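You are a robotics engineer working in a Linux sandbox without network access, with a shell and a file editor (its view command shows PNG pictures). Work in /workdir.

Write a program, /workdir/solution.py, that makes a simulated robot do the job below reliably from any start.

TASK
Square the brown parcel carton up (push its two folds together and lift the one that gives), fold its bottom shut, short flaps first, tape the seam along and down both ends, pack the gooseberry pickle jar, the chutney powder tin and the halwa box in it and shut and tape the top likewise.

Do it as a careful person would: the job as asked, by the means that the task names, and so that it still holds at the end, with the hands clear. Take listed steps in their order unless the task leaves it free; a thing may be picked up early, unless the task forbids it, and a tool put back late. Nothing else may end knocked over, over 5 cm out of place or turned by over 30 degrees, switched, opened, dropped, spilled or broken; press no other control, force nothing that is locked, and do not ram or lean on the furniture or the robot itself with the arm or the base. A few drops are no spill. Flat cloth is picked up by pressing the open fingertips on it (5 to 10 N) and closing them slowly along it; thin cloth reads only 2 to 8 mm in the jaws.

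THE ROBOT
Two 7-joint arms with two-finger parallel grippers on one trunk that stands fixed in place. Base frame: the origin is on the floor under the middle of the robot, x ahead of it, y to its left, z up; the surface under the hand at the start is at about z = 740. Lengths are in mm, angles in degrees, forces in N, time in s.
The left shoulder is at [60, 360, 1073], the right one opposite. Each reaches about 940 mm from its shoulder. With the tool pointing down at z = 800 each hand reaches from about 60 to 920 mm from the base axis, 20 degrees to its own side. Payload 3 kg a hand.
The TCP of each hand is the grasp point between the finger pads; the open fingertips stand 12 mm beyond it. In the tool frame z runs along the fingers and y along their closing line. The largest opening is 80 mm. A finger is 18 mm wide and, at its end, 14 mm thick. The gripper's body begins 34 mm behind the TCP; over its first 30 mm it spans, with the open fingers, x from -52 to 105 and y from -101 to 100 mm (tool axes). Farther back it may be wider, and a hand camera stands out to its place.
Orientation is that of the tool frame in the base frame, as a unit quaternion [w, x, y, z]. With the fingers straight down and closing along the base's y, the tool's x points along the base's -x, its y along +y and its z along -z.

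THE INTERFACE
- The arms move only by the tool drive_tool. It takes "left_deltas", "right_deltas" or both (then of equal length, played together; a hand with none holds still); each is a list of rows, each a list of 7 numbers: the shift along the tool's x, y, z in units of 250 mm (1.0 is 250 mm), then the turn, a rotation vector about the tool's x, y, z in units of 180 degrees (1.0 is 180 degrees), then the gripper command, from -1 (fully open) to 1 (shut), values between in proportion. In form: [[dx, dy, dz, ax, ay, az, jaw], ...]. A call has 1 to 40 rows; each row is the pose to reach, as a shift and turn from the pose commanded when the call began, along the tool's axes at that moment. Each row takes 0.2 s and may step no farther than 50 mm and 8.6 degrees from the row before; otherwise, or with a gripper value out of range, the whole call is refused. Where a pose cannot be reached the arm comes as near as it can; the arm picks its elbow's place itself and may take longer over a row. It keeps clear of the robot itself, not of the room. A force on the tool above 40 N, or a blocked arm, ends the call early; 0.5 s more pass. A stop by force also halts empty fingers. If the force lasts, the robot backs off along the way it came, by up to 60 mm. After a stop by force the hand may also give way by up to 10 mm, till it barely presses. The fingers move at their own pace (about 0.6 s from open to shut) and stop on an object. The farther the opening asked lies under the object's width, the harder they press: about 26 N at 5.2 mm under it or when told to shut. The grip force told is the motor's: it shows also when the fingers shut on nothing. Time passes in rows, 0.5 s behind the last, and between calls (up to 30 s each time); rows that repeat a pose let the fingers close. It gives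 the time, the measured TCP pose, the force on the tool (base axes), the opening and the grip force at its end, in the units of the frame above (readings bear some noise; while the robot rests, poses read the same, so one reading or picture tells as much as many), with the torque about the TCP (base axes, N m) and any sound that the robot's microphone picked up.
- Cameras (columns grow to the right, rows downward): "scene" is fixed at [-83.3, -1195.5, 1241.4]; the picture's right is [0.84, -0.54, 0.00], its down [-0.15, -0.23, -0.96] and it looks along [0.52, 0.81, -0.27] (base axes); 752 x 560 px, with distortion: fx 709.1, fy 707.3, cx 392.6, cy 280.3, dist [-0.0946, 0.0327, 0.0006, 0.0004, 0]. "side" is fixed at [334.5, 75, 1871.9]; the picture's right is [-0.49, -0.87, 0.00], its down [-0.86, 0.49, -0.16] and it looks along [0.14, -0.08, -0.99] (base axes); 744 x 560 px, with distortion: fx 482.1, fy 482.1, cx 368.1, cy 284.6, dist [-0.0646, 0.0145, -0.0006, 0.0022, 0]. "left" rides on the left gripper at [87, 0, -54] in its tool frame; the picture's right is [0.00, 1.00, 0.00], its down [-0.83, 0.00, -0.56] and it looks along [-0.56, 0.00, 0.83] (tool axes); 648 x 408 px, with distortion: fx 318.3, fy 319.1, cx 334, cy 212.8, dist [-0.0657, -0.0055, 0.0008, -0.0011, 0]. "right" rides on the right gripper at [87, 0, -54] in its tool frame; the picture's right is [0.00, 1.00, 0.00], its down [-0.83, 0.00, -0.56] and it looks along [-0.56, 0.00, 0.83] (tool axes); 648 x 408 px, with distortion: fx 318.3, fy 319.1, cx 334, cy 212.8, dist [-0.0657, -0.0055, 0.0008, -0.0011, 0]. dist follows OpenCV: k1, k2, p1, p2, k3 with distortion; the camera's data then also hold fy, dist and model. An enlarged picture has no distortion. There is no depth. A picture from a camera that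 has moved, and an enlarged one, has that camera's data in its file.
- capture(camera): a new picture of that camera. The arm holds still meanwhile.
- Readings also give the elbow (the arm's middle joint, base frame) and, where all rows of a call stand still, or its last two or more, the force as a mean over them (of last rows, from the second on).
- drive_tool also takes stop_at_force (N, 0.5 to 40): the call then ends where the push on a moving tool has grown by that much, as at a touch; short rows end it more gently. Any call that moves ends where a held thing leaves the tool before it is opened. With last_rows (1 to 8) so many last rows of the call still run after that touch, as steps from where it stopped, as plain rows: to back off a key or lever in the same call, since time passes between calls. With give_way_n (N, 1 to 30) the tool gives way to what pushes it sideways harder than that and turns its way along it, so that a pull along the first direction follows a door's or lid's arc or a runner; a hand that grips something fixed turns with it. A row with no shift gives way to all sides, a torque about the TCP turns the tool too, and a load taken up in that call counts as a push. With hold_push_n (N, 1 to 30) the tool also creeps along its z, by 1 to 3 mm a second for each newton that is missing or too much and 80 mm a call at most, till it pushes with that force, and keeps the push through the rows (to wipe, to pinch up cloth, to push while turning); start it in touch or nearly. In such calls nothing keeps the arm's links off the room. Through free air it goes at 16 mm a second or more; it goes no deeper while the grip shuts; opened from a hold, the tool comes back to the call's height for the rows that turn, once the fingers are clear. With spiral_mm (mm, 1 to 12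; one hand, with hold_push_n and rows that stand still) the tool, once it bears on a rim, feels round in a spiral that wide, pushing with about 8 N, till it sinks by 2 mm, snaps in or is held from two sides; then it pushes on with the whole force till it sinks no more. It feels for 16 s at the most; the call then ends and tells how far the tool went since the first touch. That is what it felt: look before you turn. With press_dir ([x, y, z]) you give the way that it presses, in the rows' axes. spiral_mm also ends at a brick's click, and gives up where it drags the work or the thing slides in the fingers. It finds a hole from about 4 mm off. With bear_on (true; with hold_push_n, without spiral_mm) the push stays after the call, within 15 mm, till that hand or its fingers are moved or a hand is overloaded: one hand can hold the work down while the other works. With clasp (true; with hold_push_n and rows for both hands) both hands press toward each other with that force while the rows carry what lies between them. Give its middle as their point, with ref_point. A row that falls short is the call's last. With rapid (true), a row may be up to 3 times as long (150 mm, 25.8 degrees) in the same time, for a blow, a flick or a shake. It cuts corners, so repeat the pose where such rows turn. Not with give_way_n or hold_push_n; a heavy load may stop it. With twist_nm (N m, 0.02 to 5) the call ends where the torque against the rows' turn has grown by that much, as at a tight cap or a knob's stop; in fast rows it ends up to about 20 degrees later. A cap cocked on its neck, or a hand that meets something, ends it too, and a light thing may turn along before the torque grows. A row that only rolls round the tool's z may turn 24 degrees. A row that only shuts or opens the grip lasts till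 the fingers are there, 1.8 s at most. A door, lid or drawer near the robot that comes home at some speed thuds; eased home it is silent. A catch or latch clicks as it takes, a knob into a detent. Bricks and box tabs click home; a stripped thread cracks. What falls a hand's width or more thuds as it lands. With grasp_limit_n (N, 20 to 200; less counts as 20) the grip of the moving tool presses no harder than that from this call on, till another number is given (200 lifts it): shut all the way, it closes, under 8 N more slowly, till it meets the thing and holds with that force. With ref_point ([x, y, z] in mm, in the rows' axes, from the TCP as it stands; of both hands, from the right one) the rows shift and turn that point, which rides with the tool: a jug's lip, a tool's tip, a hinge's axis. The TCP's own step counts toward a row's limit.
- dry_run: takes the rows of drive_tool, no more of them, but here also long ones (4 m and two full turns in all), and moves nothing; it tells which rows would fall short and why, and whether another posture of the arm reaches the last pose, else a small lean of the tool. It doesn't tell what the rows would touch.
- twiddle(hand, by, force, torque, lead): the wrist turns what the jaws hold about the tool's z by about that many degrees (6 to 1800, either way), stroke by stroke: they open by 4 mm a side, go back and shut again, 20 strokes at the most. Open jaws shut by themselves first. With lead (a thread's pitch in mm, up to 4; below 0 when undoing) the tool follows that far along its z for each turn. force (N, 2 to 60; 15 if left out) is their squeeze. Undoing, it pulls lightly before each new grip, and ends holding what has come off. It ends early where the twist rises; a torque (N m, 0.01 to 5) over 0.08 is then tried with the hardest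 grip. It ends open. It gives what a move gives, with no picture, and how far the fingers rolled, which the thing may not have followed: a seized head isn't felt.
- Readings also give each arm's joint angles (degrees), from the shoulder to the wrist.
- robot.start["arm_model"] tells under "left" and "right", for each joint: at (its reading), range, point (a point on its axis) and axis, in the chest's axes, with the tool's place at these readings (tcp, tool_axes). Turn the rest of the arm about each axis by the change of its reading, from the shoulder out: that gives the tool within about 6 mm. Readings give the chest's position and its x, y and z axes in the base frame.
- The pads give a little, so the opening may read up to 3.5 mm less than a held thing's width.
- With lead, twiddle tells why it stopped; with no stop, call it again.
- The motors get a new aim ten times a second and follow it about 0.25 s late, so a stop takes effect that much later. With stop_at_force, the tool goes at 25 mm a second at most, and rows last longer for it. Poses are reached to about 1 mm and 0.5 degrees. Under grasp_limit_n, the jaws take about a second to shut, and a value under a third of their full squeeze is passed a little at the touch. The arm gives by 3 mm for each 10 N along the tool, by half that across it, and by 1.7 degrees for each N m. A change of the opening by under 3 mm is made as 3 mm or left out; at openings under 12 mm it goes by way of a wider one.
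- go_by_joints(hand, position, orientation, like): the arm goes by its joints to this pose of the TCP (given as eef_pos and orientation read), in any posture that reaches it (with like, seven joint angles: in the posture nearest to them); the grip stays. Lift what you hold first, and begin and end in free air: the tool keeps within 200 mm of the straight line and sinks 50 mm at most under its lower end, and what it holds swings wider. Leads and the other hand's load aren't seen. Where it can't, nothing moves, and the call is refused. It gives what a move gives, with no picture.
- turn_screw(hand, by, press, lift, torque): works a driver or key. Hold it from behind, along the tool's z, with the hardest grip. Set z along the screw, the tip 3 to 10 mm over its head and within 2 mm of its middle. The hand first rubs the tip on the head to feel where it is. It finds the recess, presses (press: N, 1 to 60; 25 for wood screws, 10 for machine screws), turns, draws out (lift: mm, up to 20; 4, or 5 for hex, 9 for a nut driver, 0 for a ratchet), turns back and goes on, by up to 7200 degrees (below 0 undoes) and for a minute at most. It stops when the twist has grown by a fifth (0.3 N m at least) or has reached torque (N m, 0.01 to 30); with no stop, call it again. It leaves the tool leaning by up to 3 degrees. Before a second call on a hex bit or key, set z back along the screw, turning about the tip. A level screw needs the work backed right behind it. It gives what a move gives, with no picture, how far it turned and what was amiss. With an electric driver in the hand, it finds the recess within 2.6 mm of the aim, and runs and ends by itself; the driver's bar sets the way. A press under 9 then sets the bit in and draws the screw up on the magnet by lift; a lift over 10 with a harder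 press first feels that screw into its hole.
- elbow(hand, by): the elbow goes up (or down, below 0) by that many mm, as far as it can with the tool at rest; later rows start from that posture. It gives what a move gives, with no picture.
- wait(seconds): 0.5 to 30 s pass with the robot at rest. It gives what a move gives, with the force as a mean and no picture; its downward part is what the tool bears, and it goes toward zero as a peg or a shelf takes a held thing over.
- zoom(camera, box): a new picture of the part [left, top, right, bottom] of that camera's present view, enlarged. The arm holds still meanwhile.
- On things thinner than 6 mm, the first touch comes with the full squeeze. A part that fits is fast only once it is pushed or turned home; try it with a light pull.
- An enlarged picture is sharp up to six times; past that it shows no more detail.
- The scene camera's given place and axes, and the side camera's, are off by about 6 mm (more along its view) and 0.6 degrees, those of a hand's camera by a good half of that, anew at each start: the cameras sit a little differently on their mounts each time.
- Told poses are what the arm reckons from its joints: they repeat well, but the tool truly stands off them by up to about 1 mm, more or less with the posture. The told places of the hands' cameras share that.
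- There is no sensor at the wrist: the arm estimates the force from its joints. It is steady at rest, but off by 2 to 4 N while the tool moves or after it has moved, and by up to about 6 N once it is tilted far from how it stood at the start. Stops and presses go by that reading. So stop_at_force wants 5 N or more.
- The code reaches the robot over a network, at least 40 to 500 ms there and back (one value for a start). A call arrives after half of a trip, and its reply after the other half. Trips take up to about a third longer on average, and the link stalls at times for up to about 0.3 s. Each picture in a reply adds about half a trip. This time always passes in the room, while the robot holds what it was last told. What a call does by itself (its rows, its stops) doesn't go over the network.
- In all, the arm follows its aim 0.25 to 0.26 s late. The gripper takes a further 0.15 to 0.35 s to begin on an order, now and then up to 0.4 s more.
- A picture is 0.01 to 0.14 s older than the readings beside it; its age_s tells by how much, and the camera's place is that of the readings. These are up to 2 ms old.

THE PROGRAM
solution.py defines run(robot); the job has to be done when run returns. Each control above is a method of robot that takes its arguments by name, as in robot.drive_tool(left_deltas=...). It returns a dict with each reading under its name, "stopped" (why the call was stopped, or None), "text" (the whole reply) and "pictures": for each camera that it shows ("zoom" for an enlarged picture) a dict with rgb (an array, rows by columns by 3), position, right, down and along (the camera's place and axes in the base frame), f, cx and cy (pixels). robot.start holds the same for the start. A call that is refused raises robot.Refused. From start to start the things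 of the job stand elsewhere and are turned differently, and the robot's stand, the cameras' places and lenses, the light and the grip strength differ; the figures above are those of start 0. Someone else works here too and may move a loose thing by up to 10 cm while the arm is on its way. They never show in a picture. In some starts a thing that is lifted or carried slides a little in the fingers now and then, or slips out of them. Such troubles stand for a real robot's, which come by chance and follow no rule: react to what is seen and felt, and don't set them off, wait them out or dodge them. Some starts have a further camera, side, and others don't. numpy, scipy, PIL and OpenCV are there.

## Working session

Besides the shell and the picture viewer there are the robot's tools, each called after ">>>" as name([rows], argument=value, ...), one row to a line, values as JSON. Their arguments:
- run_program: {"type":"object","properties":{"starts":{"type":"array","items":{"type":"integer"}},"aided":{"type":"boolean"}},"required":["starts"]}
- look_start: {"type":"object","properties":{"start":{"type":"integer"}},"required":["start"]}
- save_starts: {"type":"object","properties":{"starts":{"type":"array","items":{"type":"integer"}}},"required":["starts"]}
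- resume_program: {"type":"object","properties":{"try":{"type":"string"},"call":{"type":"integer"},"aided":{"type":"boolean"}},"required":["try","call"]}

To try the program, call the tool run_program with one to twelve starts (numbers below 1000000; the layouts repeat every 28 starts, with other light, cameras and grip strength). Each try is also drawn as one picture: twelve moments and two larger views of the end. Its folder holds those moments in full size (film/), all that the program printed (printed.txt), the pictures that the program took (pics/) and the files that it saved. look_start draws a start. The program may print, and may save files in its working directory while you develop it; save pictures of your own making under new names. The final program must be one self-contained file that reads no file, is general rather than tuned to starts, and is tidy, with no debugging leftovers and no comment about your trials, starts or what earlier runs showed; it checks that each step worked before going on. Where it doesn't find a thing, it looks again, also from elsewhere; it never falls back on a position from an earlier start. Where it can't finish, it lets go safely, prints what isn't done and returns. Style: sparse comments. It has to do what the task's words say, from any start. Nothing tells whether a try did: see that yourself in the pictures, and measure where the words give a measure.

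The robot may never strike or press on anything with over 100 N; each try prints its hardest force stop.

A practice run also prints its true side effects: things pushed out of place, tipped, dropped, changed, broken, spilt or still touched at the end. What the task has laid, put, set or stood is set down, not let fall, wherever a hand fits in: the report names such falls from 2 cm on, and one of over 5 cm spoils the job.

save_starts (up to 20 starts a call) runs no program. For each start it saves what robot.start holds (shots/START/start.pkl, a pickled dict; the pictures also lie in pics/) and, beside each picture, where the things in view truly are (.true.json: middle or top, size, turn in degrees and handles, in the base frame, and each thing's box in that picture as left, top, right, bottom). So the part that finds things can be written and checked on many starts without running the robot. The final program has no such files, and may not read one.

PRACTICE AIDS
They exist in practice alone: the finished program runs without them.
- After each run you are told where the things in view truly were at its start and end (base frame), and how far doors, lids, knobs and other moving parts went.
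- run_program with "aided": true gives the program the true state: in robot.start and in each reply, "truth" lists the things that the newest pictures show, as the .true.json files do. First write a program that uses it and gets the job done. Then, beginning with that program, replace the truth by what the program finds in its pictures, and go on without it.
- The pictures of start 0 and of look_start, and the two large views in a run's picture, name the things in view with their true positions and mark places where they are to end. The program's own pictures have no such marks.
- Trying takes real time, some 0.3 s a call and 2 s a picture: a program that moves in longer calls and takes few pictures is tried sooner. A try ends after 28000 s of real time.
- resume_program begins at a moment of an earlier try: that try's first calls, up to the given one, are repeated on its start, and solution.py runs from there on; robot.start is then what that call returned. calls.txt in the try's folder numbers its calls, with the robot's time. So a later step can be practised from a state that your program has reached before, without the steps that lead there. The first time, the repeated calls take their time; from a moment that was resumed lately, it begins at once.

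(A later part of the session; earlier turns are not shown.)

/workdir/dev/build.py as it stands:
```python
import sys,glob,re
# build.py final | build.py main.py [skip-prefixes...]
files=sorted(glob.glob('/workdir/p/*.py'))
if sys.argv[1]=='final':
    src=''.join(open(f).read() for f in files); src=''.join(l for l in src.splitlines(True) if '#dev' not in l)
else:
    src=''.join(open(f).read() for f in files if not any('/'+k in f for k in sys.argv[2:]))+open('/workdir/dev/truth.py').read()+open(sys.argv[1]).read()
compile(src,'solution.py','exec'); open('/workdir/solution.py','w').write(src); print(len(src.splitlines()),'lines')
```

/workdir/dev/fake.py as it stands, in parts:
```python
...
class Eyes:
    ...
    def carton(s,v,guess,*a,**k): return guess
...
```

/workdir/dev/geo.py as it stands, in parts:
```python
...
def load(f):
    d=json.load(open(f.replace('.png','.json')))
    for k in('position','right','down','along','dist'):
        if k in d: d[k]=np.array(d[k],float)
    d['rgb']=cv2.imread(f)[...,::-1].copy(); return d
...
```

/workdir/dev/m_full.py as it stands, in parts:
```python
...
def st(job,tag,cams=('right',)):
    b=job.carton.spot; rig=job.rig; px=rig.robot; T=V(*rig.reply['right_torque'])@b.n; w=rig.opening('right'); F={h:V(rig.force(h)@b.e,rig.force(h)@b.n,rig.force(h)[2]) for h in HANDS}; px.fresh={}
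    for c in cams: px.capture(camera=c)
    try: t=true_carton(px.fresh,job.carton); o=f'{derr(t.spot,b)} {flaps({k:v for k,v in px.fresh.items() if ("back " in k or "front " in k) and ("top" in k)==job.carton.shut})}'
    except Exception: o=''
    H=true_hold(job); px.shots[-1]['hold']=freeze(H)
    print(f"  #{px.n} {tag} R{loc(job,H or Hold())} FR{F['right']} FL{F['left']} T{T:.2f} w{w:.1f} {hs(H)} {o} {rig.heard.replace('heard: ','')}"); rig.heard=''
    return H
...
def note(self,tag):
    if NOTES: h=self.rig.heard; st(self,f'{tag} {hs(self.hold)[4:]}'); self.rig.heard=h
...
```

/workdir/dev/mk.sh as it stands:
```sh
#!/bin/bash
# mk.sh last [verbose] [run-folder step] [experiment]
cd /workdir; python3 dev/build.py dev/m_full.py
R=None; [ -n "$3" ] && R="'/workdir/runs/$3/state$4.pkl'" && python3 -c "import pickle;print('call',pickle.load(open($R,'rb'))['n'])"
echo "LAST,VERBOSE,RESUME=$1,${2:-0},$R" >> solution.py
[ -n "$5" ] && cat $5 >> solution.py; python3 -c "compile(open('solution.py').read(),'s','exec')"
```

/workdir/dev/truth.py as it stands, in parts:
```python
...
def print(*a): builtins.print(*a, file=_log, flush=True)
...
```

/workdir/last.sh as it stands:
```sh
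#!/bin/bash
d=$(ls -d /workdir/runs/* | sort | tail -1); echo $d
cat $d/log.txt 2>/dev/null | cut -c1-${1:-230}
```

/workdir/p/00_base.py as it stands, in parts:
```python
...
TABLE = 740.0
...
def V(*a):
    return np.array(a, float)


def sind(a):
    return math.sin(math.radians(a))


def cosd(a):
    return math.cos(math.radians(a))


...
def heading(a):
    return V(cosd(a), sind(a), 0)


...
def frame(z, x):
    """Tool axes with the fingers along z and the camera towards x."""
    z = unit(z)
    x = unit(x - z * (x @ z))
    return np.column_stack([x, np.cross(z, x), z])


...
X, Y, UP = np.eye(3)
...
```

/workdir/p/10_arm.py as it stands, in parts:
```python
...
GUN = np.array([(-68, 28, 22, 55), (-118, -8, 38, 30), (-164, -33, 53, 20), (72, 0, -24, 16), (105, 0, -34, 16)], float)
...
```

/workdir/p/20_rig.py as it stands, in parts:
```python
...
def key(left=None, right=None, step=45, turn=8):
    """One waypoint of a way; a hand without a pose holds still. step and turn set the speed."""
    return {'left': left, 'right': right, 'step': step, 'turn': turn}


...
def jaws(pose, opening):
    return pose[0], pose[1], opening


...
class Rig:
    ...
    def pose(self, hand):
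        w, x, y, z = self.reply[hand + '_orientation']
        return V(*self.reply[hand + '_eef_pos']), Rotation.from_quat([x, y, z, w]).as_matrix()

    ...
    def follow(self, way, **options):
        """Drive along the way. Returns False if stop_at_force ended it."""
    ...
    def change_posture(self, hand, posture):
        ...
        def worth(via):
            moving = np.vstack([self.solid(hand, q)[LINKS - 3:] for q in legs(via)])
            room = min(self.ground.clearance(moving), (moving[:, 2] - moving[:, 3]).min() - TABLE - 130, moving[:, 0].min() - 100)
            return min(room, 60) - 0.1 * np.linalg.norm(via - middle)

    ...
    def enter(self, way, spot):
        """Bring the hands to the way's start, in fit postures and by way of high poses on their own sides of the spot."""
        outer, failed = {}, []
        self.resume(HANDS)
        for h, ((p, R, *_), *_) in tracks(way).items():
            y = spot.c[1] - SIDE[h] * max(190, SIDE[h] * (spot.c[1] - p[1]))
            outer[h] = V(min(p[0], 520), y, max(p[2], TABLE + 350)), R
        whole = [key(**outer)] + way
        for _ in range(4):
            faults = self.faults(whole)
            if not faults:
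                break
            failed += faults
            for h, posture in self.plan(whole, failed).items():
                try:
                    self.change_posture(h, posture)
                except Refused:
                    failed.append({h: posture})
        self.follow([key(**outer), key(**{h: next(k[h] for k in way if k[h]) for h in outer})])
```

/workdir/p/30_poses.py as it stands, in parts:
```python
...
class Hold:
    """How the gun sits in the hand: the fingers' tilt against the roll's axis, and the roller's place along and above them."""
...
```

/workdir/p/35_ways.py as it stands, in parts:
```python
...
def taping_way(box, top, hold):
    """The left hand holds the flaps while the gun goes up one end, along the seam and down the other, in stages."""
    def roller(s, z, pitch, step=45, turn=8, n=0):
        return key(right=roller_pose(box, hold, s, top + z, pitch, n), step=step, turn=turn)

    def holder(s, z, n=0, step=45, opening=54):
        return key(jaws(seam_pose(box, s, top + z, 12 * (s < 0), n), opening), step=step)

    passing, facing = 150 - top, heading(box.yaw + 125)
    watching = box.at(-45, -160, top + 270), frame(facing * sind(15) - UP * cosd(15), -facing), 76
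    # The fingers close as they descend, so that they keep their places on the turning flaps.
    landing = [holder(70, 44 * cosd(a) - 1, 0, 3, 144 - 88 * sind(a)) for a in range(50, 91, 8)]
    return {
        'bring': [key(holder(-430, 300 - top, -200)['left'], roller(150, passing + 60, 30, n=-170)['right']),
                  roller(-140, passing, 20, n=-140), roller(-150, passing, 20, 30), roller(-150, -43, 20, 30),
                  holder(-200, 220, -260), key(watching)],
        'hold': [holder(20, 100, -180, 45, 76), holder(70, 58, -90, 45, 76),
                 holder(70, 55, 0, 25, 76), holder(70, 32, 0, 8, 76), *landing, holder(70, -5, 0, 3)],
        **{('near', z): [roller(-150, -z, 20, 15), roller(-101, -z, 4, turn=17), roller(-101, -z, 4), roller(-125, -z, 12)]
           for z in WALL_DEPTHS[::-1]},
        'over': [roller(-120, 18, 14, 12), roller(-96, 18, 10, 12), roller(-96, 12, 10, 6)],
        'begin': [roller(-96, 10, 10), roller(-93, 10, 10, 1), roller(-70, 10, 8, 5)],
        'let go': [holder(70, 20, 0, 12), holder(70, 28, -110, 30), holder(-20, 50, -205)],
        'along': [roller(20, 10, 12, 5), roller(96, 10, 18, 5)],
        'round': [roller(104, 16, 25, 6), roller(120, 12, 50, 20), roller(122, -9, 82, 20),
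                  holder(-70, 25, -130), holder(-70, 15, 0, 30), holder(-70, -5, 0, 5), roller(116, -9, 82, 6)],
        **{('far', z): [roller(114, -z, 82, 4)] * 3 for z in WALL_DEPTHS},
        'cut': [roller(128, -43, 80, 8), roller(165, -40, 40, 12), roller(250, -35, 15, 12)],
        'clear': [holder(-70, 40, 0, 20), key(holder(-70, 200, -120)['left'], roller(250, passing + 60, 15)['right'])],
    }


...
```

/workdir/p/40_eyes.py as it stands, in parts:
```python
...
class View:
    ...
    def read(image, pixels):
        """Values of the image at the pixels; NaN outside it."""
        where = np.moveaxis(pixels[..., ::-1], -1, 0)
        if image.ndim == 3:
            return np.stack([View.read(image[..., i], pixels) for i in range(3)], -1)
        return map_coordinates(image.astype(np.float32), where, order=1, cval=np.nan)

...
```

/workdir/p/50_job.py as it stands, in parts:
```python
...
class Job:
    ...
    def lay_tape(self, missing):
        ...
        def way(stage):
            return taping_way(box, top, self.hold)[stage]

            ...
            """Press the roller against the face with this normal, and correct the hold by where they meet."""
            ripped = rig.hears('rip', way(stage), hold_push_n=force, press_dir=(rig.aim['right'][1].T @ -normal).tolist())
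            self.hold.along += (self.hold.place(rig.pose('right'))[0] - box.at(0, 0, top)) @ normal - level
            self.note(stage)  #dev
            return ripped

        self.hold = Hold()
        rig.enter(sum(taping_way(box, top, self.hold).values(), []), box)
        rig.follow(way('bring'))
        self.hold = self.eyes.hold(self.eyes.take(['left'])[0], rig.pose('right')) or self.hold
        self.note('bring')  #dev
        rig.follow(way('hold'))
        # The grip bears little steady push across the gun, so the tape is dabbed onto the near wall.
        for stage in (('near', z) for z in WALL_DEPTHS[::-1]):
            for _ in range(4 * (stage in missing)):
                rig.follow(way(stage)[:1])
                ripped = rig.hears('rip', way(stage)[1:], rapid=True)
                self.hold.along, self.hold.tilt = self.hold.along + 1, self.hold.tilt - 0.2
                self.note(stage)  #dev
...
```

```bash
cd /workdir; python3 - <<'E'
import pickle,numpy as np
Q=pickle.load(open('runs/079_start21/qlog.pkl','rb'))
for name,k,r in Q:
    print(name,k.get('hand',''),np.round(k.get('like',[])),'L',np.round(r['left_joint angles']),np.round(r['left_eef_pos']),'R',np.round(r['right_joint angles']),np.round(r['right_eef_pos']))
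E
cat dev/s8.py dev/s11.py; python3 -c "
import pickle
s=pickle.load(open('/workdir/shots/21/start.pkl','rb'));print(s['arm_model']['right']['range'],s['arm_model']['left']['range'])"
```

```text
drive_tool  [] L [-68.  46. 133. 122. -32.  93. -17.] [ 364.   77. 1215.] R [-64. -40.  57. 153.  39.  58. -46.] [ 435. -410.  990.]
drive_tool  [] L [-68.  46. 133. 122. -32.  93. -17.] [ 364.   78. 1215.] R [-132.  -34.  138.  141.  108.   21. -100.] [ 500. -402.  769.]
drive_tool  [] L [-68.  46. 133. 122. -32.  93. -17.] [ 364.   77. 1215.] R [-139.   41.  136.  147.  -32.   50.    8.] [ 495. -404. 1099.]
go_by_joints left [-43.  -9.  52. 135.   8.  79.  30.] L [-40.  -8.  49. 135.   7.  79.  30.] [435. 287. 990.] R [-139.   41.  136.  147.  -32.   50.    8.] [ 496. -403. 1099.]
go_by_joints left [-34. -27.  25. 140.  21.  74.  45.] L [-33. -27.  23. 140.  21.  74.  46.] [ 452.  374. 1090.] R [-139.   41.  136.  147.  -32.   50.    8.] [ 496. -403. 1099.]
go_by_joints right [-108.   23.  128.  135.  -22.  108.    4.] L [-33. -27.  23. 140.  21.  74.  46.] [ 452.  374. 1090.] R [-104.   25.  124.  135.  -23.  109.    6.] [ 353. -329. 1059.]
go_by_joints right [-84.   9. 122. 126. -14. 152.   1.] L [-33. -27.  23. 140.  21.  74.  46.] [ 452.  374. 1090.] R [-89.   8. 127. 126. -14. 152.  -0.] [ 266. -271. 1188.]
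drive_tool  [] L [-32. -25.  24. 144.  21.  68.  45.] [ 451.  374. 1052.] R [-129.   46.  132.  157.   28.  103.   26.] [ 214. -222. 1116.]
drive_tool  [] L [ -8. -47.  49. 131.  26.  76.  43.] [ 323.   22. 1179.] R [-124.  -42.  133.   87.   73.  127.   17.] [ 504.    8. 1042.]
exec(open('/workdir/dev/fake.py').read().split("if __name__")[0])
r=Fake(21); job=Job(r); rig=job.rig; r.job=job
def show(x,y,yaw,top,H=None):
    box=Spot(x,y,yaw); st=taping_way(box,top,H or Hold()); way=sum(st.values(),[]); T=tracks(way)
    ends=[]; acc=[]
    for name,w in st.items():
        acc+=w; ends.append((name if isinstance(name,str) else name[0],len(tracks(acc)['right'])))
    C={h:[(w,qs,[rig.arms[h].body(q) for q in qs]) for w,qs,ch in rig.postures(h,T[h])[:4]] for h in HANDS}; best=None
    for a in C['left']:
        for b in C['right']:
            g=np.array([min(gap(p[:LINKS],q),gap(p,q[:LINKS])) for p,q in zip(a[2],b[2])]); w=min(a[0],b[0],(min(g)-25)/2)+.1*(a[0]+b[0])
            if not best or w>best[0]: best=w,a,b,g
    if not best: return builtins.print(x,y,yaw,top,'none')
    w,a,b,g=best; hh=np.array([gap(p[LINKS:],q[LINKS:]) for p,q in zip(a[2],b[2])]); M={}
    for h,c in (('left',a),('right',b)):
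        A=rig.arms[h]; M[h]=np.array([np.minimum(q-A.low,A.high-q) if np.linalg.norm(A.forward(q)[0]-p[0])<2 else np.minimum(q-A.low,A.high-q)-np.linalg.norm(A.forward(q)[0]-p[0]) for q,p in zip(c[1],T[h])])
    o={}; i=0
    for name,j in ends:
        o[name]=(o.get(name,(i,))[0],j); i=j
    builtins.print(x,y,yaw,top,f'L{a[0]:.0f} R{b[0]:.0f}',' '.join(f"{n[:5]}:{g[i:j].min():.0f}/{hh[i:j].min():.0f}|{M['right'][i:j].min():.0f}j{M['right'][i:j].min(0).argmin()+1}" for n,(i,j) in o.items()))
if __name__=='__main__':
    for x,y,yaw in ((455,-100,245),(490,-110,240),(530,-110,236),(530,-110,228),(590,-130,228),(590,-130,218)):
        for top in (174,105): show(x,y,yaw,top)
exec(open('/workdir/dev/fake.py').read().split("if __name__")[0])
VERB=1;BAD=1;LAST=int(sys.argv[2]); FIRST=int(sys.argv[3]) if len(sys.argv)>3 else LAST
_p=Rig.postures; _f=Rig.faults
def postures(s,hand,track):
    r=_p(s,hand,track); A=s.arms[hand]
    if s.robot.step>=FIRST:
        builtins.print(' ',hand,'now',s.joints(hand).round().astype(int))
        for w,qs,ch in r:
            M=np.array([np.minimum(q-A.low,A.high-q) for q in qs]); k,j=np.unravel_index(M.argmin(),M.shape)
            builtins.print(f'    {w:.0f} {"J" if ch else "-"} {qs[0].round().astype(int)} m{A.follow(qs[0],track)[1]:.0f} j{j+1}@{k}/{len(qs)} room{s.room(hand,qs):.0f}')
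    return r
def faults(s,way):
    r=_f(s,way)
    if s.robot.step>=FIRST: builtins.print('faults',[{h:q.round().astype(int) for h,q in d.items()} for d in r],s.robot.j[-20:])
    return r
Rig.postures,Rig.faults=postures,faults
builtins.print(one(int(sys.argv[1])).split('\n')[-1])
[[-164.0, 164.0], [-99.0, 99.0], [-164.0, 164.0], [6.0, 174.0], [-164.0, 164.0], [-33.0, 179.0], [-209.0, 119.0]] [[-164.0, 164.0], [-99.0, 99.0], [-164.0, 164.0], [6.0, 174.0], [-164.0, 164.0], [-33.0, 179.0], [-209.0, 119.0]]
```

```bash
cd /workdir; python3 - <<'E'
import re
f='p/20_rig.py'; s=open(f).read()
s=s.replace("outer[h] = V(min(p[0], 520), y, max(p[2], TABLE + 350)), R","outer[h] = V(np.clip(p[0], 350, 520), y, max(p[2], TABLE + 350)), R")
s=s.replace("moving[:, 0].min() - 100)","moving[:, 0].min() - 180)")
open(f,'w').write(s)
E
export OMP_NUM_THREADS=1; dev/mk.sh 7 None 069_start21 7
```

```text
1660 lines
call 58
```

>>> resume_program(try="069_start21", call=58, aided=true)

```text
start 21: the program ran to its end; ended at 310 s after 91 calls; force stops 0; side effects: none; picture: runs/080_start21/film.png
truly, at the start (base frame, mm): brown parcel carton middle [490.0, -10.0, 742.0], turned -90.0 degrees; gooseberry pickle jar middle [606.0, 249.0, 782.0], turned 59.0 degrees; brown parcel carton inside top [445.0, -10.0, 813.0], turned -90.0 degrees; chutney powder tin middle [529.0, 295.0, 783.0], turned 59.0 degrees; halwa box middle [452.0, 341.0, 778.0], turned 59.0 degrees; brown parcel carton back wall middle [490.0, -150.0, 751.0], turned to 178.0 degrees (shut 90.0, open 0.0); brown parcel carton left wall middle [490.0, 20.0, 748.0], turned to 2.0 degrees (shut 90.0, open 0.0); brown parcel carton back bottom flap middle [404.0, -150.0, 751.0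], turned to 0.0 degrees (shut 90.0, open 0.0); brown parcel carton right wall middle [490.0, -180.0, 744.0], turned to 2.0 degrees (shut 90.0, open 0.0); brown parcel carton front bottom flap middle [404.0, -10.0, 742.0], turned to 0.0 degrees (shut 90.0, open 0.0); brown parcel carton back top flap middle [576.0, -150.0, 751.0], turned to 0.0 degrees (shut 90.0, open 0.0); brown parcel carton left bottom flap middle [408.0, 20.0, 748.0], turned to 0.0 degrees (shut 90.0, open 0.0); brown parcel carton front top flap middle [576.0, -10.0, 742.0], turned to 0.0 degrees (shut 90.0, open 0.0); brown parcel carton right bottom flap middle [408.0, -180.0, 744.0], turned to -0.0 degrees (shut 90.0, open 0.0); brown parcel carton left top flap middle [572.0, 20.0, 748.0], turned to 0.0 degrees (shut 90.0, open 0.0); food board middle [529.0, 295.0, 744.0], turned 59.0 degrees
truly, at the end (base frame, mm): brown parcel carton middle [397.0, 68.0, 861.0], turned 172.0 degrees; gooseberry pickle jar middle [606.0, 249.0, 782.0], turned 59.0 degrees; brown parcel carton inside top [388.0, -3.0, 906.0], turned 172.0 degrees; chutney powder tin middle [529.0, 295.0, 783.0], turned 59.0 degrees; halwa box middle [452.0, 341.0, 778.0], turned 59.0 degrees; brown parcel carton front bottom flap middle [394.0, 42.0, 936.0], turned to 48.0 degrees (shut 90.0, open 0.0); brown parcel carton back bottom flap middle [380.0, -46.0, 934.0], turned to 52.1 degrees (shut 90.0, open 0.0); brown parcel carton right bottom flap middle [321.0, 5.0, 910.0], turned to 87.5 degrees (shut 90.0, open 0.0); brown parcel carton left bottom flap middle [453.0, -11.0, 910.0], turned to 87.2 degrees (shut 90.0, open 0.0); brown parcel carton right wall middle [286.0, 10.0, 861.0], turned to 89.1 degrees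 (shut 90.0, open 0.0); brown parcel carton left wall middle [488.0, -17.0, 861.0], turned to 89.1 degrees (shut 90.0, open 0.0); brown parcel carton back wall middle [377.0, -74.0, 861.0], turned to 90.9 degrees (shut 90.0, open 0.0); brown parcel carton front top flap middle [397.0, 67.0, 775.0], turned to 1.6 degrees (shut 90.0, open 0.0)
truly, parts that move: brown parcel carton back wall turns from 90 (shut) to 0 (open) degrees: 178 at the start, 87.4 to 178 on the way, 90.9 at the end; brown parcel carton left wall turns from 90 (shut) to 0 (open) degrees: 2 at the start, 2 to 92.6 on the way, 89.1 at the end; brown parcel carton back bottom flap turns from 90 (shut) to 0 (open) degrees: 0 at the start, 0 to 90.4 on the way, 52.1 at the end; brown parcel carton right wall turns from 90 (shut) to 0 (open) degrees: 2 at the start, 2 to 92.6 on the way, 89.1 at the end; brown parcel carton front bottom flap turns from 90 (shut) to 0 (open) degrees: 0 at the start, 0 to 59.6 on the way, 48 at the end; brown parcel carton back top flap turns from 90 (shut) to 0 (open) degrees: 0 at the start, -2.7 to 3.6 on the way, -0.5 at the end; brown parcel carton left bottom flap turns from 90 (shut) to 0 (open) degrees: 0 at the start, 0 to 90 on the way, 87.2 at the end; brown parcel carton front top flap turns from 90 (shut) to 0 (open) degrees: 0 at the start, 0 to 6.6 on the way, 1.6 at the end
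```

```bash
cd /workdir; ./last.sh 300
```

```text
/workdir/runs/080_start21
== 7 tape the bottom #58 t0 real0
gun 0.9861111044883728 0.9354838709677419
  #62 gun (521.0,-381.3,9.3) (0.8,-1.5,-0.7)
   #65 dry left hand would fall short: row 10, 11, 12, 13, 14, 15, 16, 17 (row 10: the arm would meet the other arm; short by 17.0 mm and 5.0 degrees; another posture of the arm reaches the last pose)
   #66 t199 go_by left 0 L[ 0.9 -1.3  0.3] 30 R[ 0.5 -0.5 -4. ] 22   q[-41.  -9.  50. 135.   8.  79.  30.]
   #67 t200 go_by left 0 L[ 1.3  0.8 -1. ] 30 R[ 0.5 -0.1 -3.8] 22   q[-32. -27.  23. 140.  21.  74.  46.]
   #68 t203 go_by right 0 L[-0.3  0.3  2.1] 30 R[ 0.2 -0.2 -5.6] 22   q[-41.  -9.  33. 132.  41. 116. -14.]
   #69 t204 go_by right 0 L[-0.6  0.   2.2] 30 R[-1.   1.2 -5.2] 22   q[-41.  -6.  32. 128.  31. 126.  -8.]
hold [ 15.5 176.1   2.6] 214 472
  #75 bring (18.4,173.0,0.0) R(-150,-1,-44) FR[-1.1 -1.5 -6.3] FL[ 0.5 -0.2  0.4] T0.17 w22.0 hold(18.1,173.2,-0.9) y[16.7  0.3] (11.3,-33.3,-15.1) bb=52 fb=49 
  #79 ('near', 43) (18.2,174.0,0.0) R(-123,-1,-44) FR[-0.5  0.1 -7. ] FL[ 0.   0.  10.9] T0.14 w22.0 hold(18.3,172.9,-0.6) y[17.4 -0.5] (11.9,-36.3,-15.4) bb=51 fb=51 
  #82 ('near', 43) (18.0,175.0,0.0) R(-123,0,-43) FR[-0.3  1.4 -5.8] FL[ 0.8 -0.2 10.6] T0.07 w22.0 hold(17.9,173.0,0.2) y[17.3  0.5] (12.3,-36.6,-15.4) bb=51 fb=51 
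  #85 ('near', 43) (17.8,176.0,0.0) R(-124,0,-42) FR[-1.   0.5 -5.7] FL[0.7 0.6 9.5] T0.10 w22.0 hold(17.6,172.8,-0.3) y[16.8  0.3] (12.3,-36.6,-15.4) bb=51 fb=51 
  #88 ('near', 43) (17.6,177.0,0.0) R(-124,-3,-41) FR[-0.4  0.  -4.6] FL[ 1.3  0.4 10. ] T-0.02 w22.0 hold(18.1,172.9,-0.3) y[16.9  0.2] (12.3,-36.6,-15.4) bb=51 fb=51 
  #91 ('near', 26) (17.4,178.0,0.0) R(-123,-0,-23) FR[-2.   1.3 -5.5] FL[ 1.   0.2 10.1] T-0.05 w22.0 hold(17.7,173.4,-0.8) y[17.4 -0.1] (12.3,-36.6,-15.4) bb=51 fb=51 
  #94 ('near', 26) (17.2,179.0,0.0) R(-123,-0,-23) FR[-0.6  0.1 -5.5] FL[ 0.2 -0.5 10.6] T0.06 w22.0 hold(17.5,174.0,0.1) y[17.2 -0.3] (12.7,-36.7,-15.2) bb=51 fb=51 
  #97 ('near', 26) (17.0,180.0,0.0) R(-123,-0,-22) FR[-0.4  0.1 -4.1] FL[ 0.7 -0.4 11. ] T0.19 w22.0 hold(17.1,174.0,-0.4) y[17.  -0.3] (12.7,-36.6,-15.3) bb=51 fb=51 
  #100 ('near', 26) (16.8,181.0,0.0) R(-123,-3,-21) FR[ 0.4 -0.  -5.4] FL[ 1.1  0.6 11. ] T0.11 w22.0 hold(17.6,174.0,-0.6) y[17.2 -0.1] (13.1,-36.8,-15.2) bb=51 fb=51 
  #103 ('near', 9) (16.6,182.0,0.0) R(-122,-3,-3) FR[-0.8 -0.2 -5.8] FL[-1.3 -0.2 12.7] T0.13 w22.0 hold(17.3,173.5,-0.2) y[16.6 -0.7] (13.0,-36.6,-15.2) bb=51 fb=51 
  #106 ('near', 9) (16.4,183.0,0.0) R(-122,-2,-2) FR[-0.9 -2.1 -6.1] FL[-2.2  1.4 12.4] T0.14 w22.0 hold(17.0,174.1,-0.1) y[16.8 -0.2] (13.1,-36.7,-15.2) bb=51 fb=51 
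  #109 ('near', 9) (16.2,184.0,0.0) R(-123,-5,-1) FR[-1.   0.7 -4.2] FL[-2.7  0.6 13.6] T0.28 w22.0 hold(17.5,174.2,-0.2) y[17.3 -0.1] (13.1,-36.8,-15.2) bb=51 fb=51 
  #112 ('near', 9) (16.0,185.0,0.0) R(-122,-5,1) FR[-0.7 -1.2 -5.2] FL[-1.4  0.2 12.9] T0.06 w22.0 hold(17.4,173.2,-0.4) y[16.8  0.2] (13.2,-36.9,-15.2) bb=51 fb=51 
  #115 begin (16.0,169.0,0.0) R(-72,-7,5) FR[-7.4 -0.3 -0.8] FL[-0.4  2.1 12.1] T0.74 w22.8 hold(17.6,173.6,-0.6) y[18.3 -2.6] (22.0,-40.4,-12.0) bb=51 fb=60 
  #118 along (16.0,91.2,0.0) R(97,-5,-73) FR[-1.5  0.1 -3.7] FL[-0.8  1.5 -1.2] T0.17 w22.0 hold(17.9,174.4,-0.5) y[17.5 -0.2] (-19.4,-250.8,-52.6) bb=50 fb=44 
  #121 ('far', 9) (16.0,89.8,0.0) R(30,-6,-21) FR[ 1.6 -0.7 -4.6] FL[ 0.2 -2.3 22.7] T0.21 w22.0 hold(17.7,174.8,-0.5) y[17.6  0.4] (-64.7,-107.9,-79.0) bb=90 fb=55 
  #123 ('far', 9) (16.0,87.4,0.0) R(28,-7,-21) FR[ 1.2 -1.3 -4.3] FL[ 0.3 -2.4 22.9] T0.18 w22.0 hold(18.3,174.7,-0.2) y[17.8  0.7] (-64.7,-107.9,-79.0) bb=90 fb=55 
  #125 ('far', 9) (16.0,82.4,0.0) R(23,-8,-20) FR[ 1.1 -0.8 -5. ] FL[ 0.2 -2.2 22.8] T0.04 w22.0 hold(18.3,174.5,-0.4) y[17.   0.3] (-64.7,-107.9,-79.0) bb=90 fb=55 
  #127 ('far', 26) (16.0,74.2,0.0) R(15,-7,-39) FR[ 0.1 -1.6 -5.8] FL[ 0.2 -2.4 22.9] T0.08 w22.0 hold(18.2,174.5,-0.4) y[17.2 -0. ] (-64.7,-107.9,-79.0) bb=90 fb=55 
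  #129 ('far', 26) (16.0,68.7,0.0) R(9,-8,-40) FR[ 0.5 -1.8 -5.5] FL[ 0.6 -2.3 22.7] T-0.08 w22.0 hold(18.3,174.5,-0.6) y[17.8  0.8] (-64.7,-107.9,-79.0) bb=90 fb=55 
  #131 ('far', 26) (16.0,63.1,0.0) R(3,-7,-41) FR[ 1.  -3.2 -5.3] FL[ 0.5 -2.3 22.4] T0.17 w22.0 hold(18.3,174.8,-0.9) y[17.4  0.3] (-64.7,-107.9,-79.0) bb=90 fb=55 
  #133 ('far', 43) (16.0,60.5,0.0) R(1,-7,-60) FR[ 4.  -2.9 -4.5] FL[-3.3 -3.5 21.7] T-0.06 w22.0 hold(17.9,175.1,-0.8) y[17.3  0.5] (-66.6,-108.0,-79.0) bb=90 fb=55 
  #135 ('far', 43) (16.0,59.8,0.0) R(0,-7,-59) FR[ 5.1 -1.9 -5.1] FL[-3.5 -3.6 21.4] T-0.06 w22.0 hold(18.3,174.8,-0.6) y[16.7  0.5] (-66.8,-108.1,-79.0) bb=90 fb=55 
  #137 ('far', 43) (16.0,58.6,0.0) R(-1,-6,-59) FR[ 6.8 -1.2 -4.7] FL[-4.9 -4.1 21.6] T-0.29 w22.0 hold(18.0,174.6,-0.0) y[17.4  0.9] (-67.5,-108.4,-79.1) bb=90 fb=55 
  #139 ('cut', False) (16.0,58.6,0.0) R(215,-7,-147) FR[-2.1 -1.1 -4. ] FL[ 1.7 -2.4 17.1] T0.23 w22.0 hold(18.0,174.3,-0.5) y[17.   0.8] (-65.0,-108.1,-79.1) bb=90 fb=55 
{('near', 43), ('far', 43), ('near', 26), ('far', 26), ('near', 9), ('far', 9)}
  #149 fit (435.7,-43.4,257.1) th49 up s207 l13 q0.17 from(53.1,32.3,-11.5) err(-53.5,33.7,84.6) true th89 up bb=52 fb=48 ft=2 lb=87 rb=88
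  #149 fit (386.2,-3.2,172.6) th89 up s90 l48 q0.98 from(4.2,5.8,19.0) err(0.7,0.3,0.1) true th89 up bb=52 fb=48 ft=2 lb=87 rb=88
== end #149 t310 real237
```

```bash
cd /workdir; ls runs/080_start21/pics | head -12; python3 - <<'E'
import pickle,cv2
S=pickle.load(open('runs/080_start21/shots2.pkl','rb'))
for s in S:
    if s['hand']=='left': print(s['n']); 
s=[s for s in S if s['hand']=='left'][0]
cv2.imwrite('view/a.png',cv2.resize(s['pic']['rgb'][...,::-1],None,fx=1.3,fy=1.3))
E
```

```text
081_right.json
081_right.png
085_right.json
085_right.png
100_left.json
100_left.png
101_right.json
101_right.png
106_right.json
106_right.png
109_right.json
109_right.png
74
148
```

View /workdir/view/a.png

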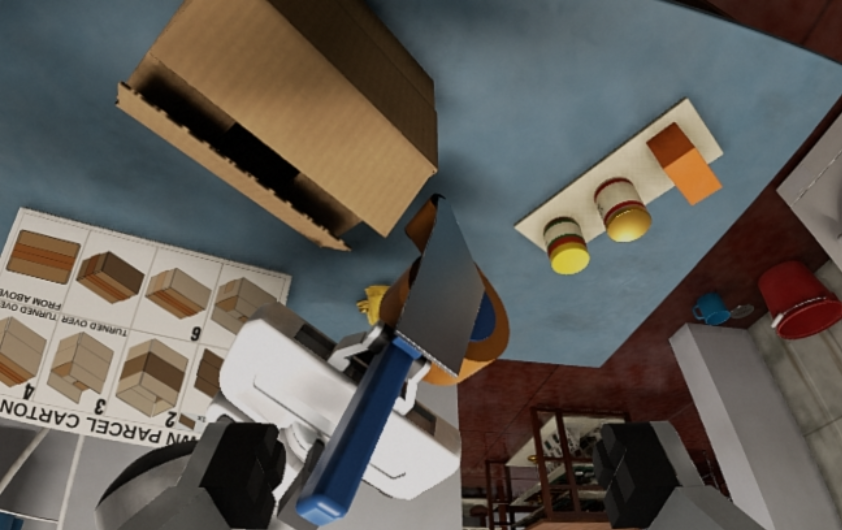

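```bash
cd /workdir; python3 - <<'E'
f='p/20_rig.py'; s=open(f).read()
old="outer[h] = V(np.clip(p[0], 350, 520), y, max(p[2], TABLE + 350)), R"
assert old in s
s=s.replace(old,"""hanging = 0 if self.load[h] is None else -(self.load[h][:, :3] @ R[2] - self.load[h][:, 3]).min()
            outer[h] = V(np.clip(p[0], 350, 520), y, max(p[2], TABLE + max(350, 265 + hanging))), R""")
open(f,'w').write(s)
f='p/35_ways.py'; s=open(f).read()
a=s.index("    passing, facing = 150"); b=s.index("    # The fingers close as they")
s=s[:a]+"""    passing, facing = np.interp(box.c[0], [450, 590], [-70, -170]), heading(box.yaw + 15)
    showing = roller(130, 90, 30, n=passing)['right']
    watching = showing[0] - facing * 200 + UP * 110, frame(facing * sind(35) - UP * cosd(35), -facing), 76
"""+s[b:]
a=s.index("        'bring': ["); b=s.index("        **{('near', z)")
s=s[:a]+"""        'show': [key(watching, showing)],
        'hold': [holder(-400, 300 - top, -200), roller(-150, 90, 20, n=passing), roller(-150, -43, 20, 30), holder(-200, 180, -260),
                 holder(20, 100, -180, 45, 76), holder(70, 58, -90, 45, 76),
                 holder(70, 55, 0, 25, 76), holder(70, 32, 0, 8, 76), *landing, holder(70, -5, 0, 3)],
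"""+s[b:]
s=s.replace("roller(250, passing + 60, 15)","roller(250, 210 - top, 15)")
open(f,'w').write(s)
f='p/50_job.py'; s=open(f).read()
s=s.replace("""        rig.follow(way('bring'))
""","").replace("self.note('bring')","self.note('show')")
open(f,'w').write(s)
E
export OMP_NUM_THREADS=1; python3 dev/s8.py
```

```text
455 -100 245 174 L12 R13 show:219/135|41j4 hold:6/51|41j4 near:36/53|57j4 over:74/35|62j4 begin:74/20|63j4 let g:63/17|66j4 along:204/99|54j4 round:201/177|40j4 far:238/241|41j4 cut:152/172|40j4 clear:170/158|43j4
455 -100 245 105 L4 R13 show:212/135|35j4 hold:19/51|35j4 near:57/53|57j2 over:94/35|64j4 begin:92/20|65j2 let g:80/17|67j2 along:186/99|51j4 round:185/177|40j4 far:209/241|43j4 cut:146/172|40j4 clear:164/158|41j4
490 -110 240 174 L13 R13 show:225/135|38j4 hold:7/51|38j4 near:31/53|51j4 over:70/35|56j4 begin:71/20|57j4 let g:62/17|61j4 along:196/99|57j4 round:212/177|41j4 far:245/241|41j4 cut:146/172|40j4 clear:164/158|44j4
490 -110 240 105 L12 R13 show:216/135|33j4 hold:16/51|33j4 near:50/53|53j4 over:93/35|59j4 begin:93/20|60j4 let g:81/17|63j4 along:197/99|54j4 round:204/177|41j4 far:216/241|43j4 cut:142/172|41j4 clear:160/158|42j4
530 -110 236 174 L12 R12 show:228/135|37j4 hold:18/51|37j4 near:32/53|40j4 over:69/35|46j4 begin:71/20|48j4 let g:67/17|52j4 along:189/99|60j4 round:196/177|42j4 far:245/241|43j4 cut:142/172|42j4 clear:160/158|47j4
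530 -110 236 105 L12 R12 show:219/135|32j4 hold:29/51|32j4 near:45/53|42j4 over:88/35|49j4 begin:89/20|51j4 let g:83/17|55j4 along:182/99|58j4 round:189/177|43j4 far:225/241|45j4 cut:139/172|43j4 clear:157/158|45j4
530 -110 228 174 L14 R12 show:237/135|31j4 hold:42/51|31j4 near:59/53|47j4 over:89/35|53j4 begin:82/20|55j4 let g:88/17|59j4 along:228/99|53j4 round:238/177|31j4 far:260/241|32j4 cut:161/172|31j4 clear:178/158|37j4
530 -110 228 105 L14 R12 show:225/135|26j4 hold:53/51|26j4 near:72/53|47j2 over:92/35|56j2 begin:85/20|56j2 let g:91/17|59j2 along:217/99|50j4 round:227/177|32j4 far:254/241|34j4 cut:154/172|32j4 clear:171/158|35j4
590 -130 228 174 L21 R8 show:240/135|35j4 hold:18/51|33j4 near:24/53|18j4 over:60/35|30j4 begin:64/20|33j4 let g:65/17|39j4 along:221/99|50j4 round:231/177|43j4 far:257/241|43j4 cut:157/172|43j4 clear:174/158|49j4
590 -130 228 105 L21 R12 show:228/135|30j4 hold:22/51|30j4 near:30/53|22j4 over:76/35|34j4 begin:79/20|37j4 let g:78/17|42j4 along:209/99|52j4 round:217/177|44j4 far:254/241|46j4 cut:153/172|44j4 clear:170/158|47j4
590 -130 218 174 L21 R13 show:254/135|28j4 hold:37/51|28j4 near:53/53|34j4 over:88/35|42j4 begin:91/20|44j4 let g:87/17|50j4 along:197/99|55j4 round:204/177|29j4 far:246/241|30j4 cut:144/172|29j4 clear:161/158|36j4
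590 -130 218 105 L21 R13 show:240/135|24j4 hold:42/51|24j4 near:59/53|36j4 over:102/35|45j4 begin:97/20|47j4 let g:99/17|52j4 along:184/99|53j4 round:191/177|31j4 far:244/241|33j4 cut:142/172|32j4 clear:159/158|34j4
```

```bash
cd /workdir; export OMP_NUM_THREADS=1; dev/mk.sh 7 None 069_start21 7
```

```text
1660 lines
call 58
```

>>> resume_program(try="069_start21", call=58, aided=true)

```text
start 21: the program ran to its end; ended at 253 s after 38 calls; force stops 0; side effects: parcel back bottom is still touched; parcel front bottom is still touched; picture: runs/081_start21/film.png
truly, at the start (base frame, mm): brown parcel carton middle [490.0, -10.0, 742.0], turned -90.0 degrees; gooseberry pickle jar middle [606.0, 249.0, 782.0], turned 59.0 degrees; brown parcel carton inside top [445.0, -10.0, 813.0], turned -90.0 degrees; chutney powder tin middle [529.0, 295.0, 783.0], turned 59.0 degrees; halwa box middle [452.0, 341.0, 778.0], turned 59.0 degrees; brown parcel carton back wall middle [490.0, -150.0, 751.0], turned to 178.0 degrees (shut 90.0, open 0.0); brown parcel carton left wall middle [490.0, 20.0, 748.0], turned to 2.0 degrees (shut 90.0, open 0.0); brown parcel carton back bottom flap middle [404.0, -150.0, 751.0], turned to 0.0 degrees (shut 90.0, open 0.0); brown parcel carton right wall middle [490.0, -180.0, 744.0], turned to 2.0 degrees (shut 90.0, open 0.0); brown parcel carton front bottom flap middle [404.0, -10.0, 742.0], turned to 0.0 degrees (shut 90.0, open 0.0); brown parcel carton back top flap middle [576.0, -150.0, 751.0], turned to 0.0 degrees (shut 90.0, open 0.0); brown parcel carton left bottom flap middle [408.0, 20.0, 748.0], turned to 0.0 degrees (shut 90.0, open 0.0); brown parcel carton front top flap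 middle [576.0, -10.0, 742.0], turned to 0.0 degrees (shut 90.0, open 0.0); brown parcel carton right bottom flap middle [408.0, -180.0, 744.0], turned to -0.0 degrees (shut 90.0, open 0.0); brown parcel carton left top flap middle [572.0, 20.0, 748.0], turned to 0.0 degrees (shut 90.0, open 0.0); food board middle [529.0, 295.0, 744.0], turned 59.0 degrees
truly, at the end (base frame, mm): brown parcel carton middle [391.0, -71.0, 861.0], turned -114.0 degrees; gooseberry pickle jar middle [623.0, 348.0, 774.0], turned 30.0 degrees; brown parcel carton inside top [456.0, -100.0, 906.0], turned -114.0 degrees; chutney powder tin middle [514.0, 329.0, 783.0], turned 62.0 degrees; halwa box middle [452.0, 341.0, 778.0], turned 59.0 degrees; brown parcel carton right bottom flap middle [429.0, -164.0, 908.0], turned to 89.6 degrees (shut 90.0, open 0.0); brown parcel carton right wall middle [413.0, -196.0, 861.0], turned to 87.2 degrees (shut 90.0, open 0.0); brown parcel carton back bottom flap middle [486.0, -121.0, 915.0], turned to 86.2 degrees (shut 90.0, open 0.0); brown parcel carton front bottom flap middle [423.0, -85.0, 915.0], turned to 86.1 degrees (shut 90.0, open 0.0); brown parcel carton back wall middle [519.0, -136.0, 861.0], turned to 92.8 degrees (shut 90.0, open 0.0); brown parcel carton left bottom flap middle [481.0, -42.0, 908.0], turned to 89.6 degrees (shut 90.0, open 0.0); brown parcel carton right top flap middle [412.0, -196.0, 779.0], turned to 0.0 degrees (shut 90.0, open 0.0); brown parcel carton back top flap middle [518.0, -135.0, 775.0], turned to 1.9 degrees (shut 90.0, open 0.0); brown parcel carton left wall middle [497.0, -11.0, 861.0], turned to 87.2 degrees (shut 90.0, open 0.0); brown parcel carton front top flap middle [391.0, -71.0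, 775.0], turned to 1.2 degrees (shut 90.0, open 0.0); brown parcel carton left top flap middle [497.0, -10.0, 779.0], turned to -0.1 degrees (shut 90.0, open 0.0)
truly, parts that move: brown parcel carton back wall turns from 90 (shut) to 0 (open) degrees: 178 at the start, 92.7 to 178 on the way, 92.8 at the end; brown parcel carton left wall turns from 90 (shut) to 0 (open) degrees: 2 at the start, 2 to 87.3 on the way, 87.2 at the end; brown parcel carton back bottom flap turns from 90 (shut) to 0 (open) degrees: 0 at the start, 0 to 90 on the way, 86.2 at the end; brown parcel carton right wall turns from 90 (shut) to 0 (open) degrees: 2 at the start, 2 to 87.3 on the way, 87.2 at the end; brown parcel carton front bottom flap turns from 90 (shut) to 0 (open) degrees: 0 at the start, 0 to 90 on the way, 86.1 at the end; brown parcel carton back top flap turns from 90 (shut) to 0 (open) degrees: 0 at the start, 0 to 2.2 on the way, 1.9 at the end; brown parcel carton left bottom flap turns from 90 (shut) to 0 (open) degrees: 0 at the start, 0 to 89.7 on the way, 89.6 at the end; brown parcel carton front top flap turns from 90 (shut) to 0 (open) degrees: 0 at the start, 0 to 1.3 on the way, 1.2 at the end
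```

```bash
cd /workdir; ./last.sh 300
```

```text
/workdir/runs/081_start21
== 7 tape the bottom #58 t0 real0
gun 0.9861111044883728 0.9354838709677419
  #62 gun (520.5,-381.5,9.4) (0.3,-1.6,-0.6)
   #64 t192 drive  17 L[0.2 0.5 0. ] 30 R[-0.9  2.7 -1.7] 0 heard: thud stopped in row 11 (right hand): the held thing left the tool; the commanded pose is now th
gun 1.0 0.9024390243902439
  #69 gun (507.5,-405.0,23.1) (0.5,-0.2,-0.9)
   #72 dry left hand would fall short: row 13, 14, 15, 16, 17, 18, 19 (row 13: joint 3, 7 at its end (1 is at the shoulder); short by 76.0 mm and 5.0 degrees; another posture of the arm reaches the last pose)
   #73 t213 go_by left 0 L[ 1.4  0.3 -0.5] 30 R[-1.3  0.6 -4.8] 22   q[-13.  -4.  55. 127.   9.  85. -53.]
   #74 t215 go_by left 0 L[ 0.5  0.7 -0.7] 30 R[-1.3  0.3 -4.8] 22   q[ 23. -38.   4. 130.  36.  78. -78.]
   #75 dry left hand would fall short: row 14, 15, 16, 17, 18, 19 (row 14: the arm would meet the other arm; short by 39.0 mm and 1.0 degrees; another posture of the arm reaches the last pose)
   #76 t220 go_by right 0 L[ 0.4  1.8 -0.4] 30 R[-0.2  0.4 -5.6] 22   q[-90.  32.  93. 108.  30. 108. -14.]
   #77 t222 go_by right 0 L[ 1.3 -0.4  0.9] 30 R[ 0.5  1.7 -6.9] 22   q[-69.  -0.  61. 118.  33. 130.  -9.]
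   #78 t223 go_by right 0 L[-0.8  0.5 -0.1] 30 R[ 0.1  0.1 -7.1] 22   q[-50. -11.  38. 121.  34. 138.  -6.]
hold [ 19.  177.6   0.7] 221 350
  #83 show (19.0,177.6,0.7) R(129,-76,90) FR[-0.9  0.6 -5.4] FL[-0.5  1.2  0.7] T0.09 w22.0 hold(18.7,173.4,-0.4) y[17.3  0.3] (1.0,-0.9,-0.1) bb=52 fb=49 thud
  #88 ('near', 43) (18.8,178.6,0.7) R(-124,3,-41) FR[-0.6 -1.6 -4.1] FL[-1.2 -0.8 13.1] T0.07 w22.0 hold(17.9,174.5,0.1) y[17.3 -0.2] (1.0,-0.1,-0.0) bb=90 fb=90 rip
  #91 ('near', 26) (18.6,179.6,0.7) R(-125,2,-24) FR[-3.1 -1.4 -6. ] FL[-1.1 -0.8 11.9] T0.13 w22.0 hold(17.6,175.4,-0.0) y[17.4 -0.7] (0.9,-0.4,-0.1) bb=90 fb=90 
  #94 ('near', 26) (18.4,180.6,0.7) R(-124,2,-24) FR[-0.5 -0.9 -5.1] FL[-1.6 -0.3 11.6] T0.29 w22.0 hold(17.6,176.5,0.6) y[16.9 -0.1] (0.9,-0.5,-0.2) bb=90 fb=90 rip
   #96 t253 drive  3 L[-0.1  0.   7.4] 56 R[ 0.   1.5 -1.1] 0 heard: snap, thud stopped in row 3 (right hand): the held thing left the tool; the commanded pose is now the
342, in hears
    self.follow(way, **options)
    ~~~~~~~~~~~^^^^^^^^^^^^^^^^
  File "solution.py", line 360, in follow
    return all(self.drive({h: own[i:i + 40] for h, own in rows.items()}, options) for i in range(0, total, 40))
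  File "solution.py", line 360, in <genexpr>
    return all(self.drive({h: own[i:i + 40] for h, own in rows.items()}, options) for i in range(0, total, 40))
               ~~~~~~~~~~^^^^^^^^^^^^^^^^^^^^^^^^^^^^^^^^^^^^^^^^^^^^^^^^^^^^^^^^
  File "solution.py", line 383, in drive
    raise (Slipped if 'left the tool' in why else Blocked)(why)
<run_path>.Slipped: stopped in row 3 (right hand): the held thing left the tool; the commanded pose is now the measured one

== end #96 t253 real100
```

```bash
cd /workdir; tail -12 runs/081_start21/calls.txt | cut -c1-200; ls runs/081_start21/film; cat dev/x.py
```

```text
85 243.0 s drive_tool
86 243.8 s drive_tool
87 245.1 s drive_tool
88 245.2 s capture
89 246.2 s drive_tool
90 247.4 s drive_tool
91 247.5 s capture
92 248.6 s drive_tool
93 249.7 s drive_tool
94 249.8 s capture
95 251.0 s drive_tool
96 252.7 s drive_tool
00_177s.png
01_189s.png
02_189s.png
03_204s.png
04_204s.png
05_215s.png
06_215s.png
07_227s.png
08_227s.png
09_243s.png
10_243s.png
11_253s.png
def tape(self):
    box=self.carton.spot; rig=self.rig; top=self.carton.hinge+6; H=Hold(17,178.7,0.3); stages=taping_way(box,top,H)
    def K(s,z,pitch,step=4,n=0): return key(right=roller_pose(box,H,s,top+z,pitch,n),step=step,turn=5)
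    def go(*way,**k): rig.follow(list(way),**k)
    def press(s,pitch,n,step=5):
        p,R,_=rig.aim['right']; z=(p+R@H.tool.T@H.roller)[2]-TABLE-top
        go(K(s,z,pitch,step,n),hold_push_n=9,press_dir=(R.T@-UP).tolist()); rig.resume(['right']); st(self,(s,n))
        if s==-16: print(rig.reply['text'][-500:])
    go(*stages['along'][:3]); st(self,'off')
    press(-16,10,0); press(1,10,12); press(18,12,18); press(35,15,24); press(52,18,30); press(69,22,36); press(86,25,42)
    go(K(130,60,25,20)); st(self,'up',('right','side'))
    go(K(250,60,25,20)); st(self,'away')
    go(key((box.at(-20,-90,top+200),frame(-UP,-box.n))))
    rig.robot.capture(camera='left')
    go(key((box.at(-230,-60,top+120),frame(-UP+box.e*.3,-box.e-box.n*.5))))
    rig.robot.capture(camera='left')
Job.tape=tape
```

View /workdir/runs/081_start21/film.png

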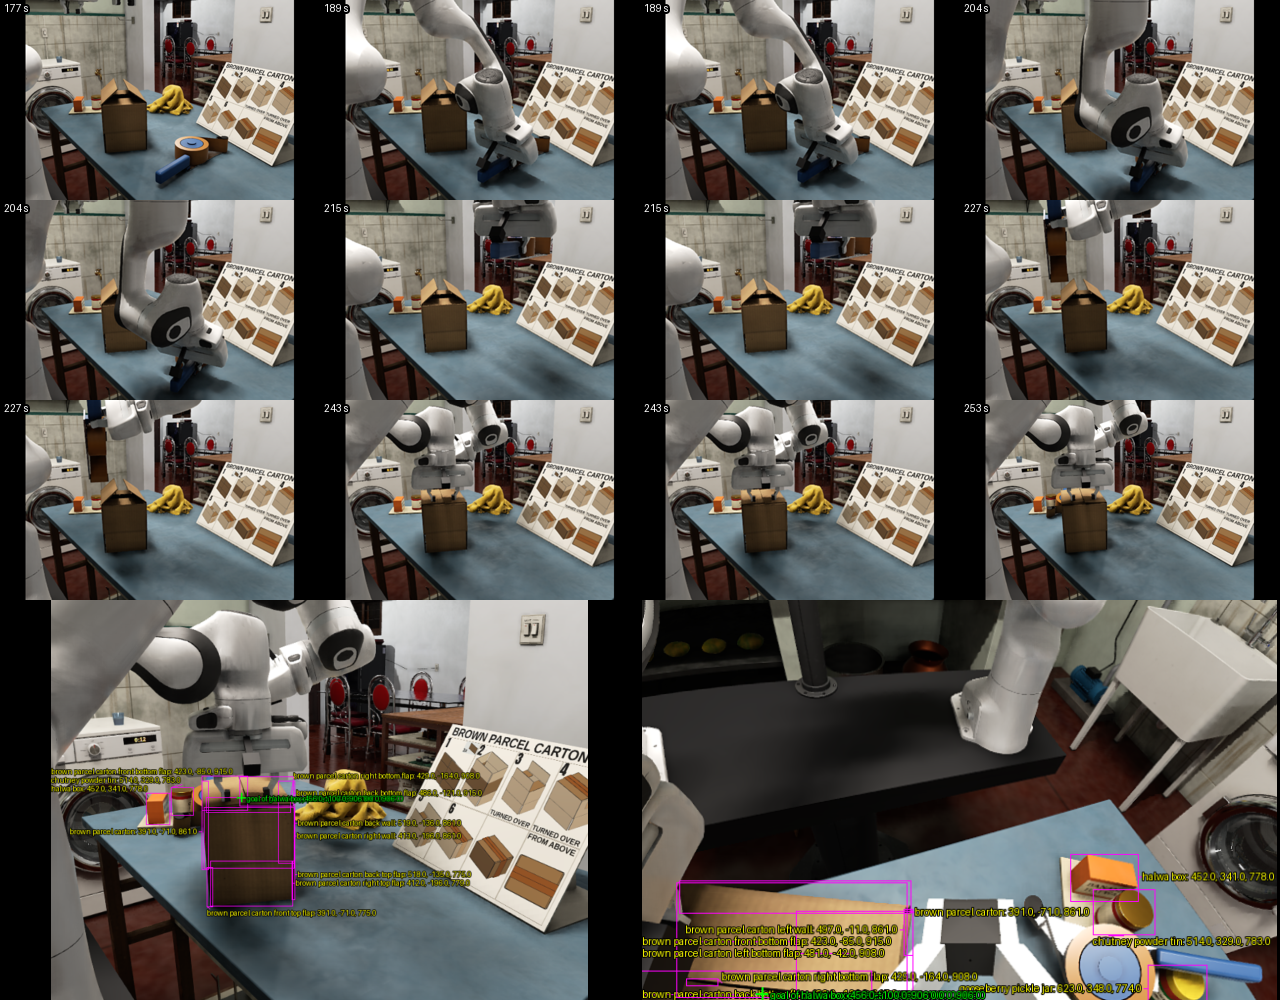

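```bash
cd /workdir; cat > dev/x.py <<'E'
def tape(self):
    box=self.carton.spot; rig=self.rig; top=self.carton.hinge+6; self.hold=H=Hold(18.4,180.6,0.7); W=taping_way(box,top,H)
    rig.load['right']=GUN; rig.aim={'left':jaws(rig.pose('left'),56),'right':jaws(rig.pose('right'),0)}
    for i in range(12):
        s=('near',9) if i<6 else ('near',26)
        rig.follow(W[s][:1]); rig.follow(W[s][1:],rapid=True); st(self,s)
Job.tape=tape
E
dev/mk.sh 7 None 069_start21 7 dev/x.py
```

```text
1660 lines
call 58
```

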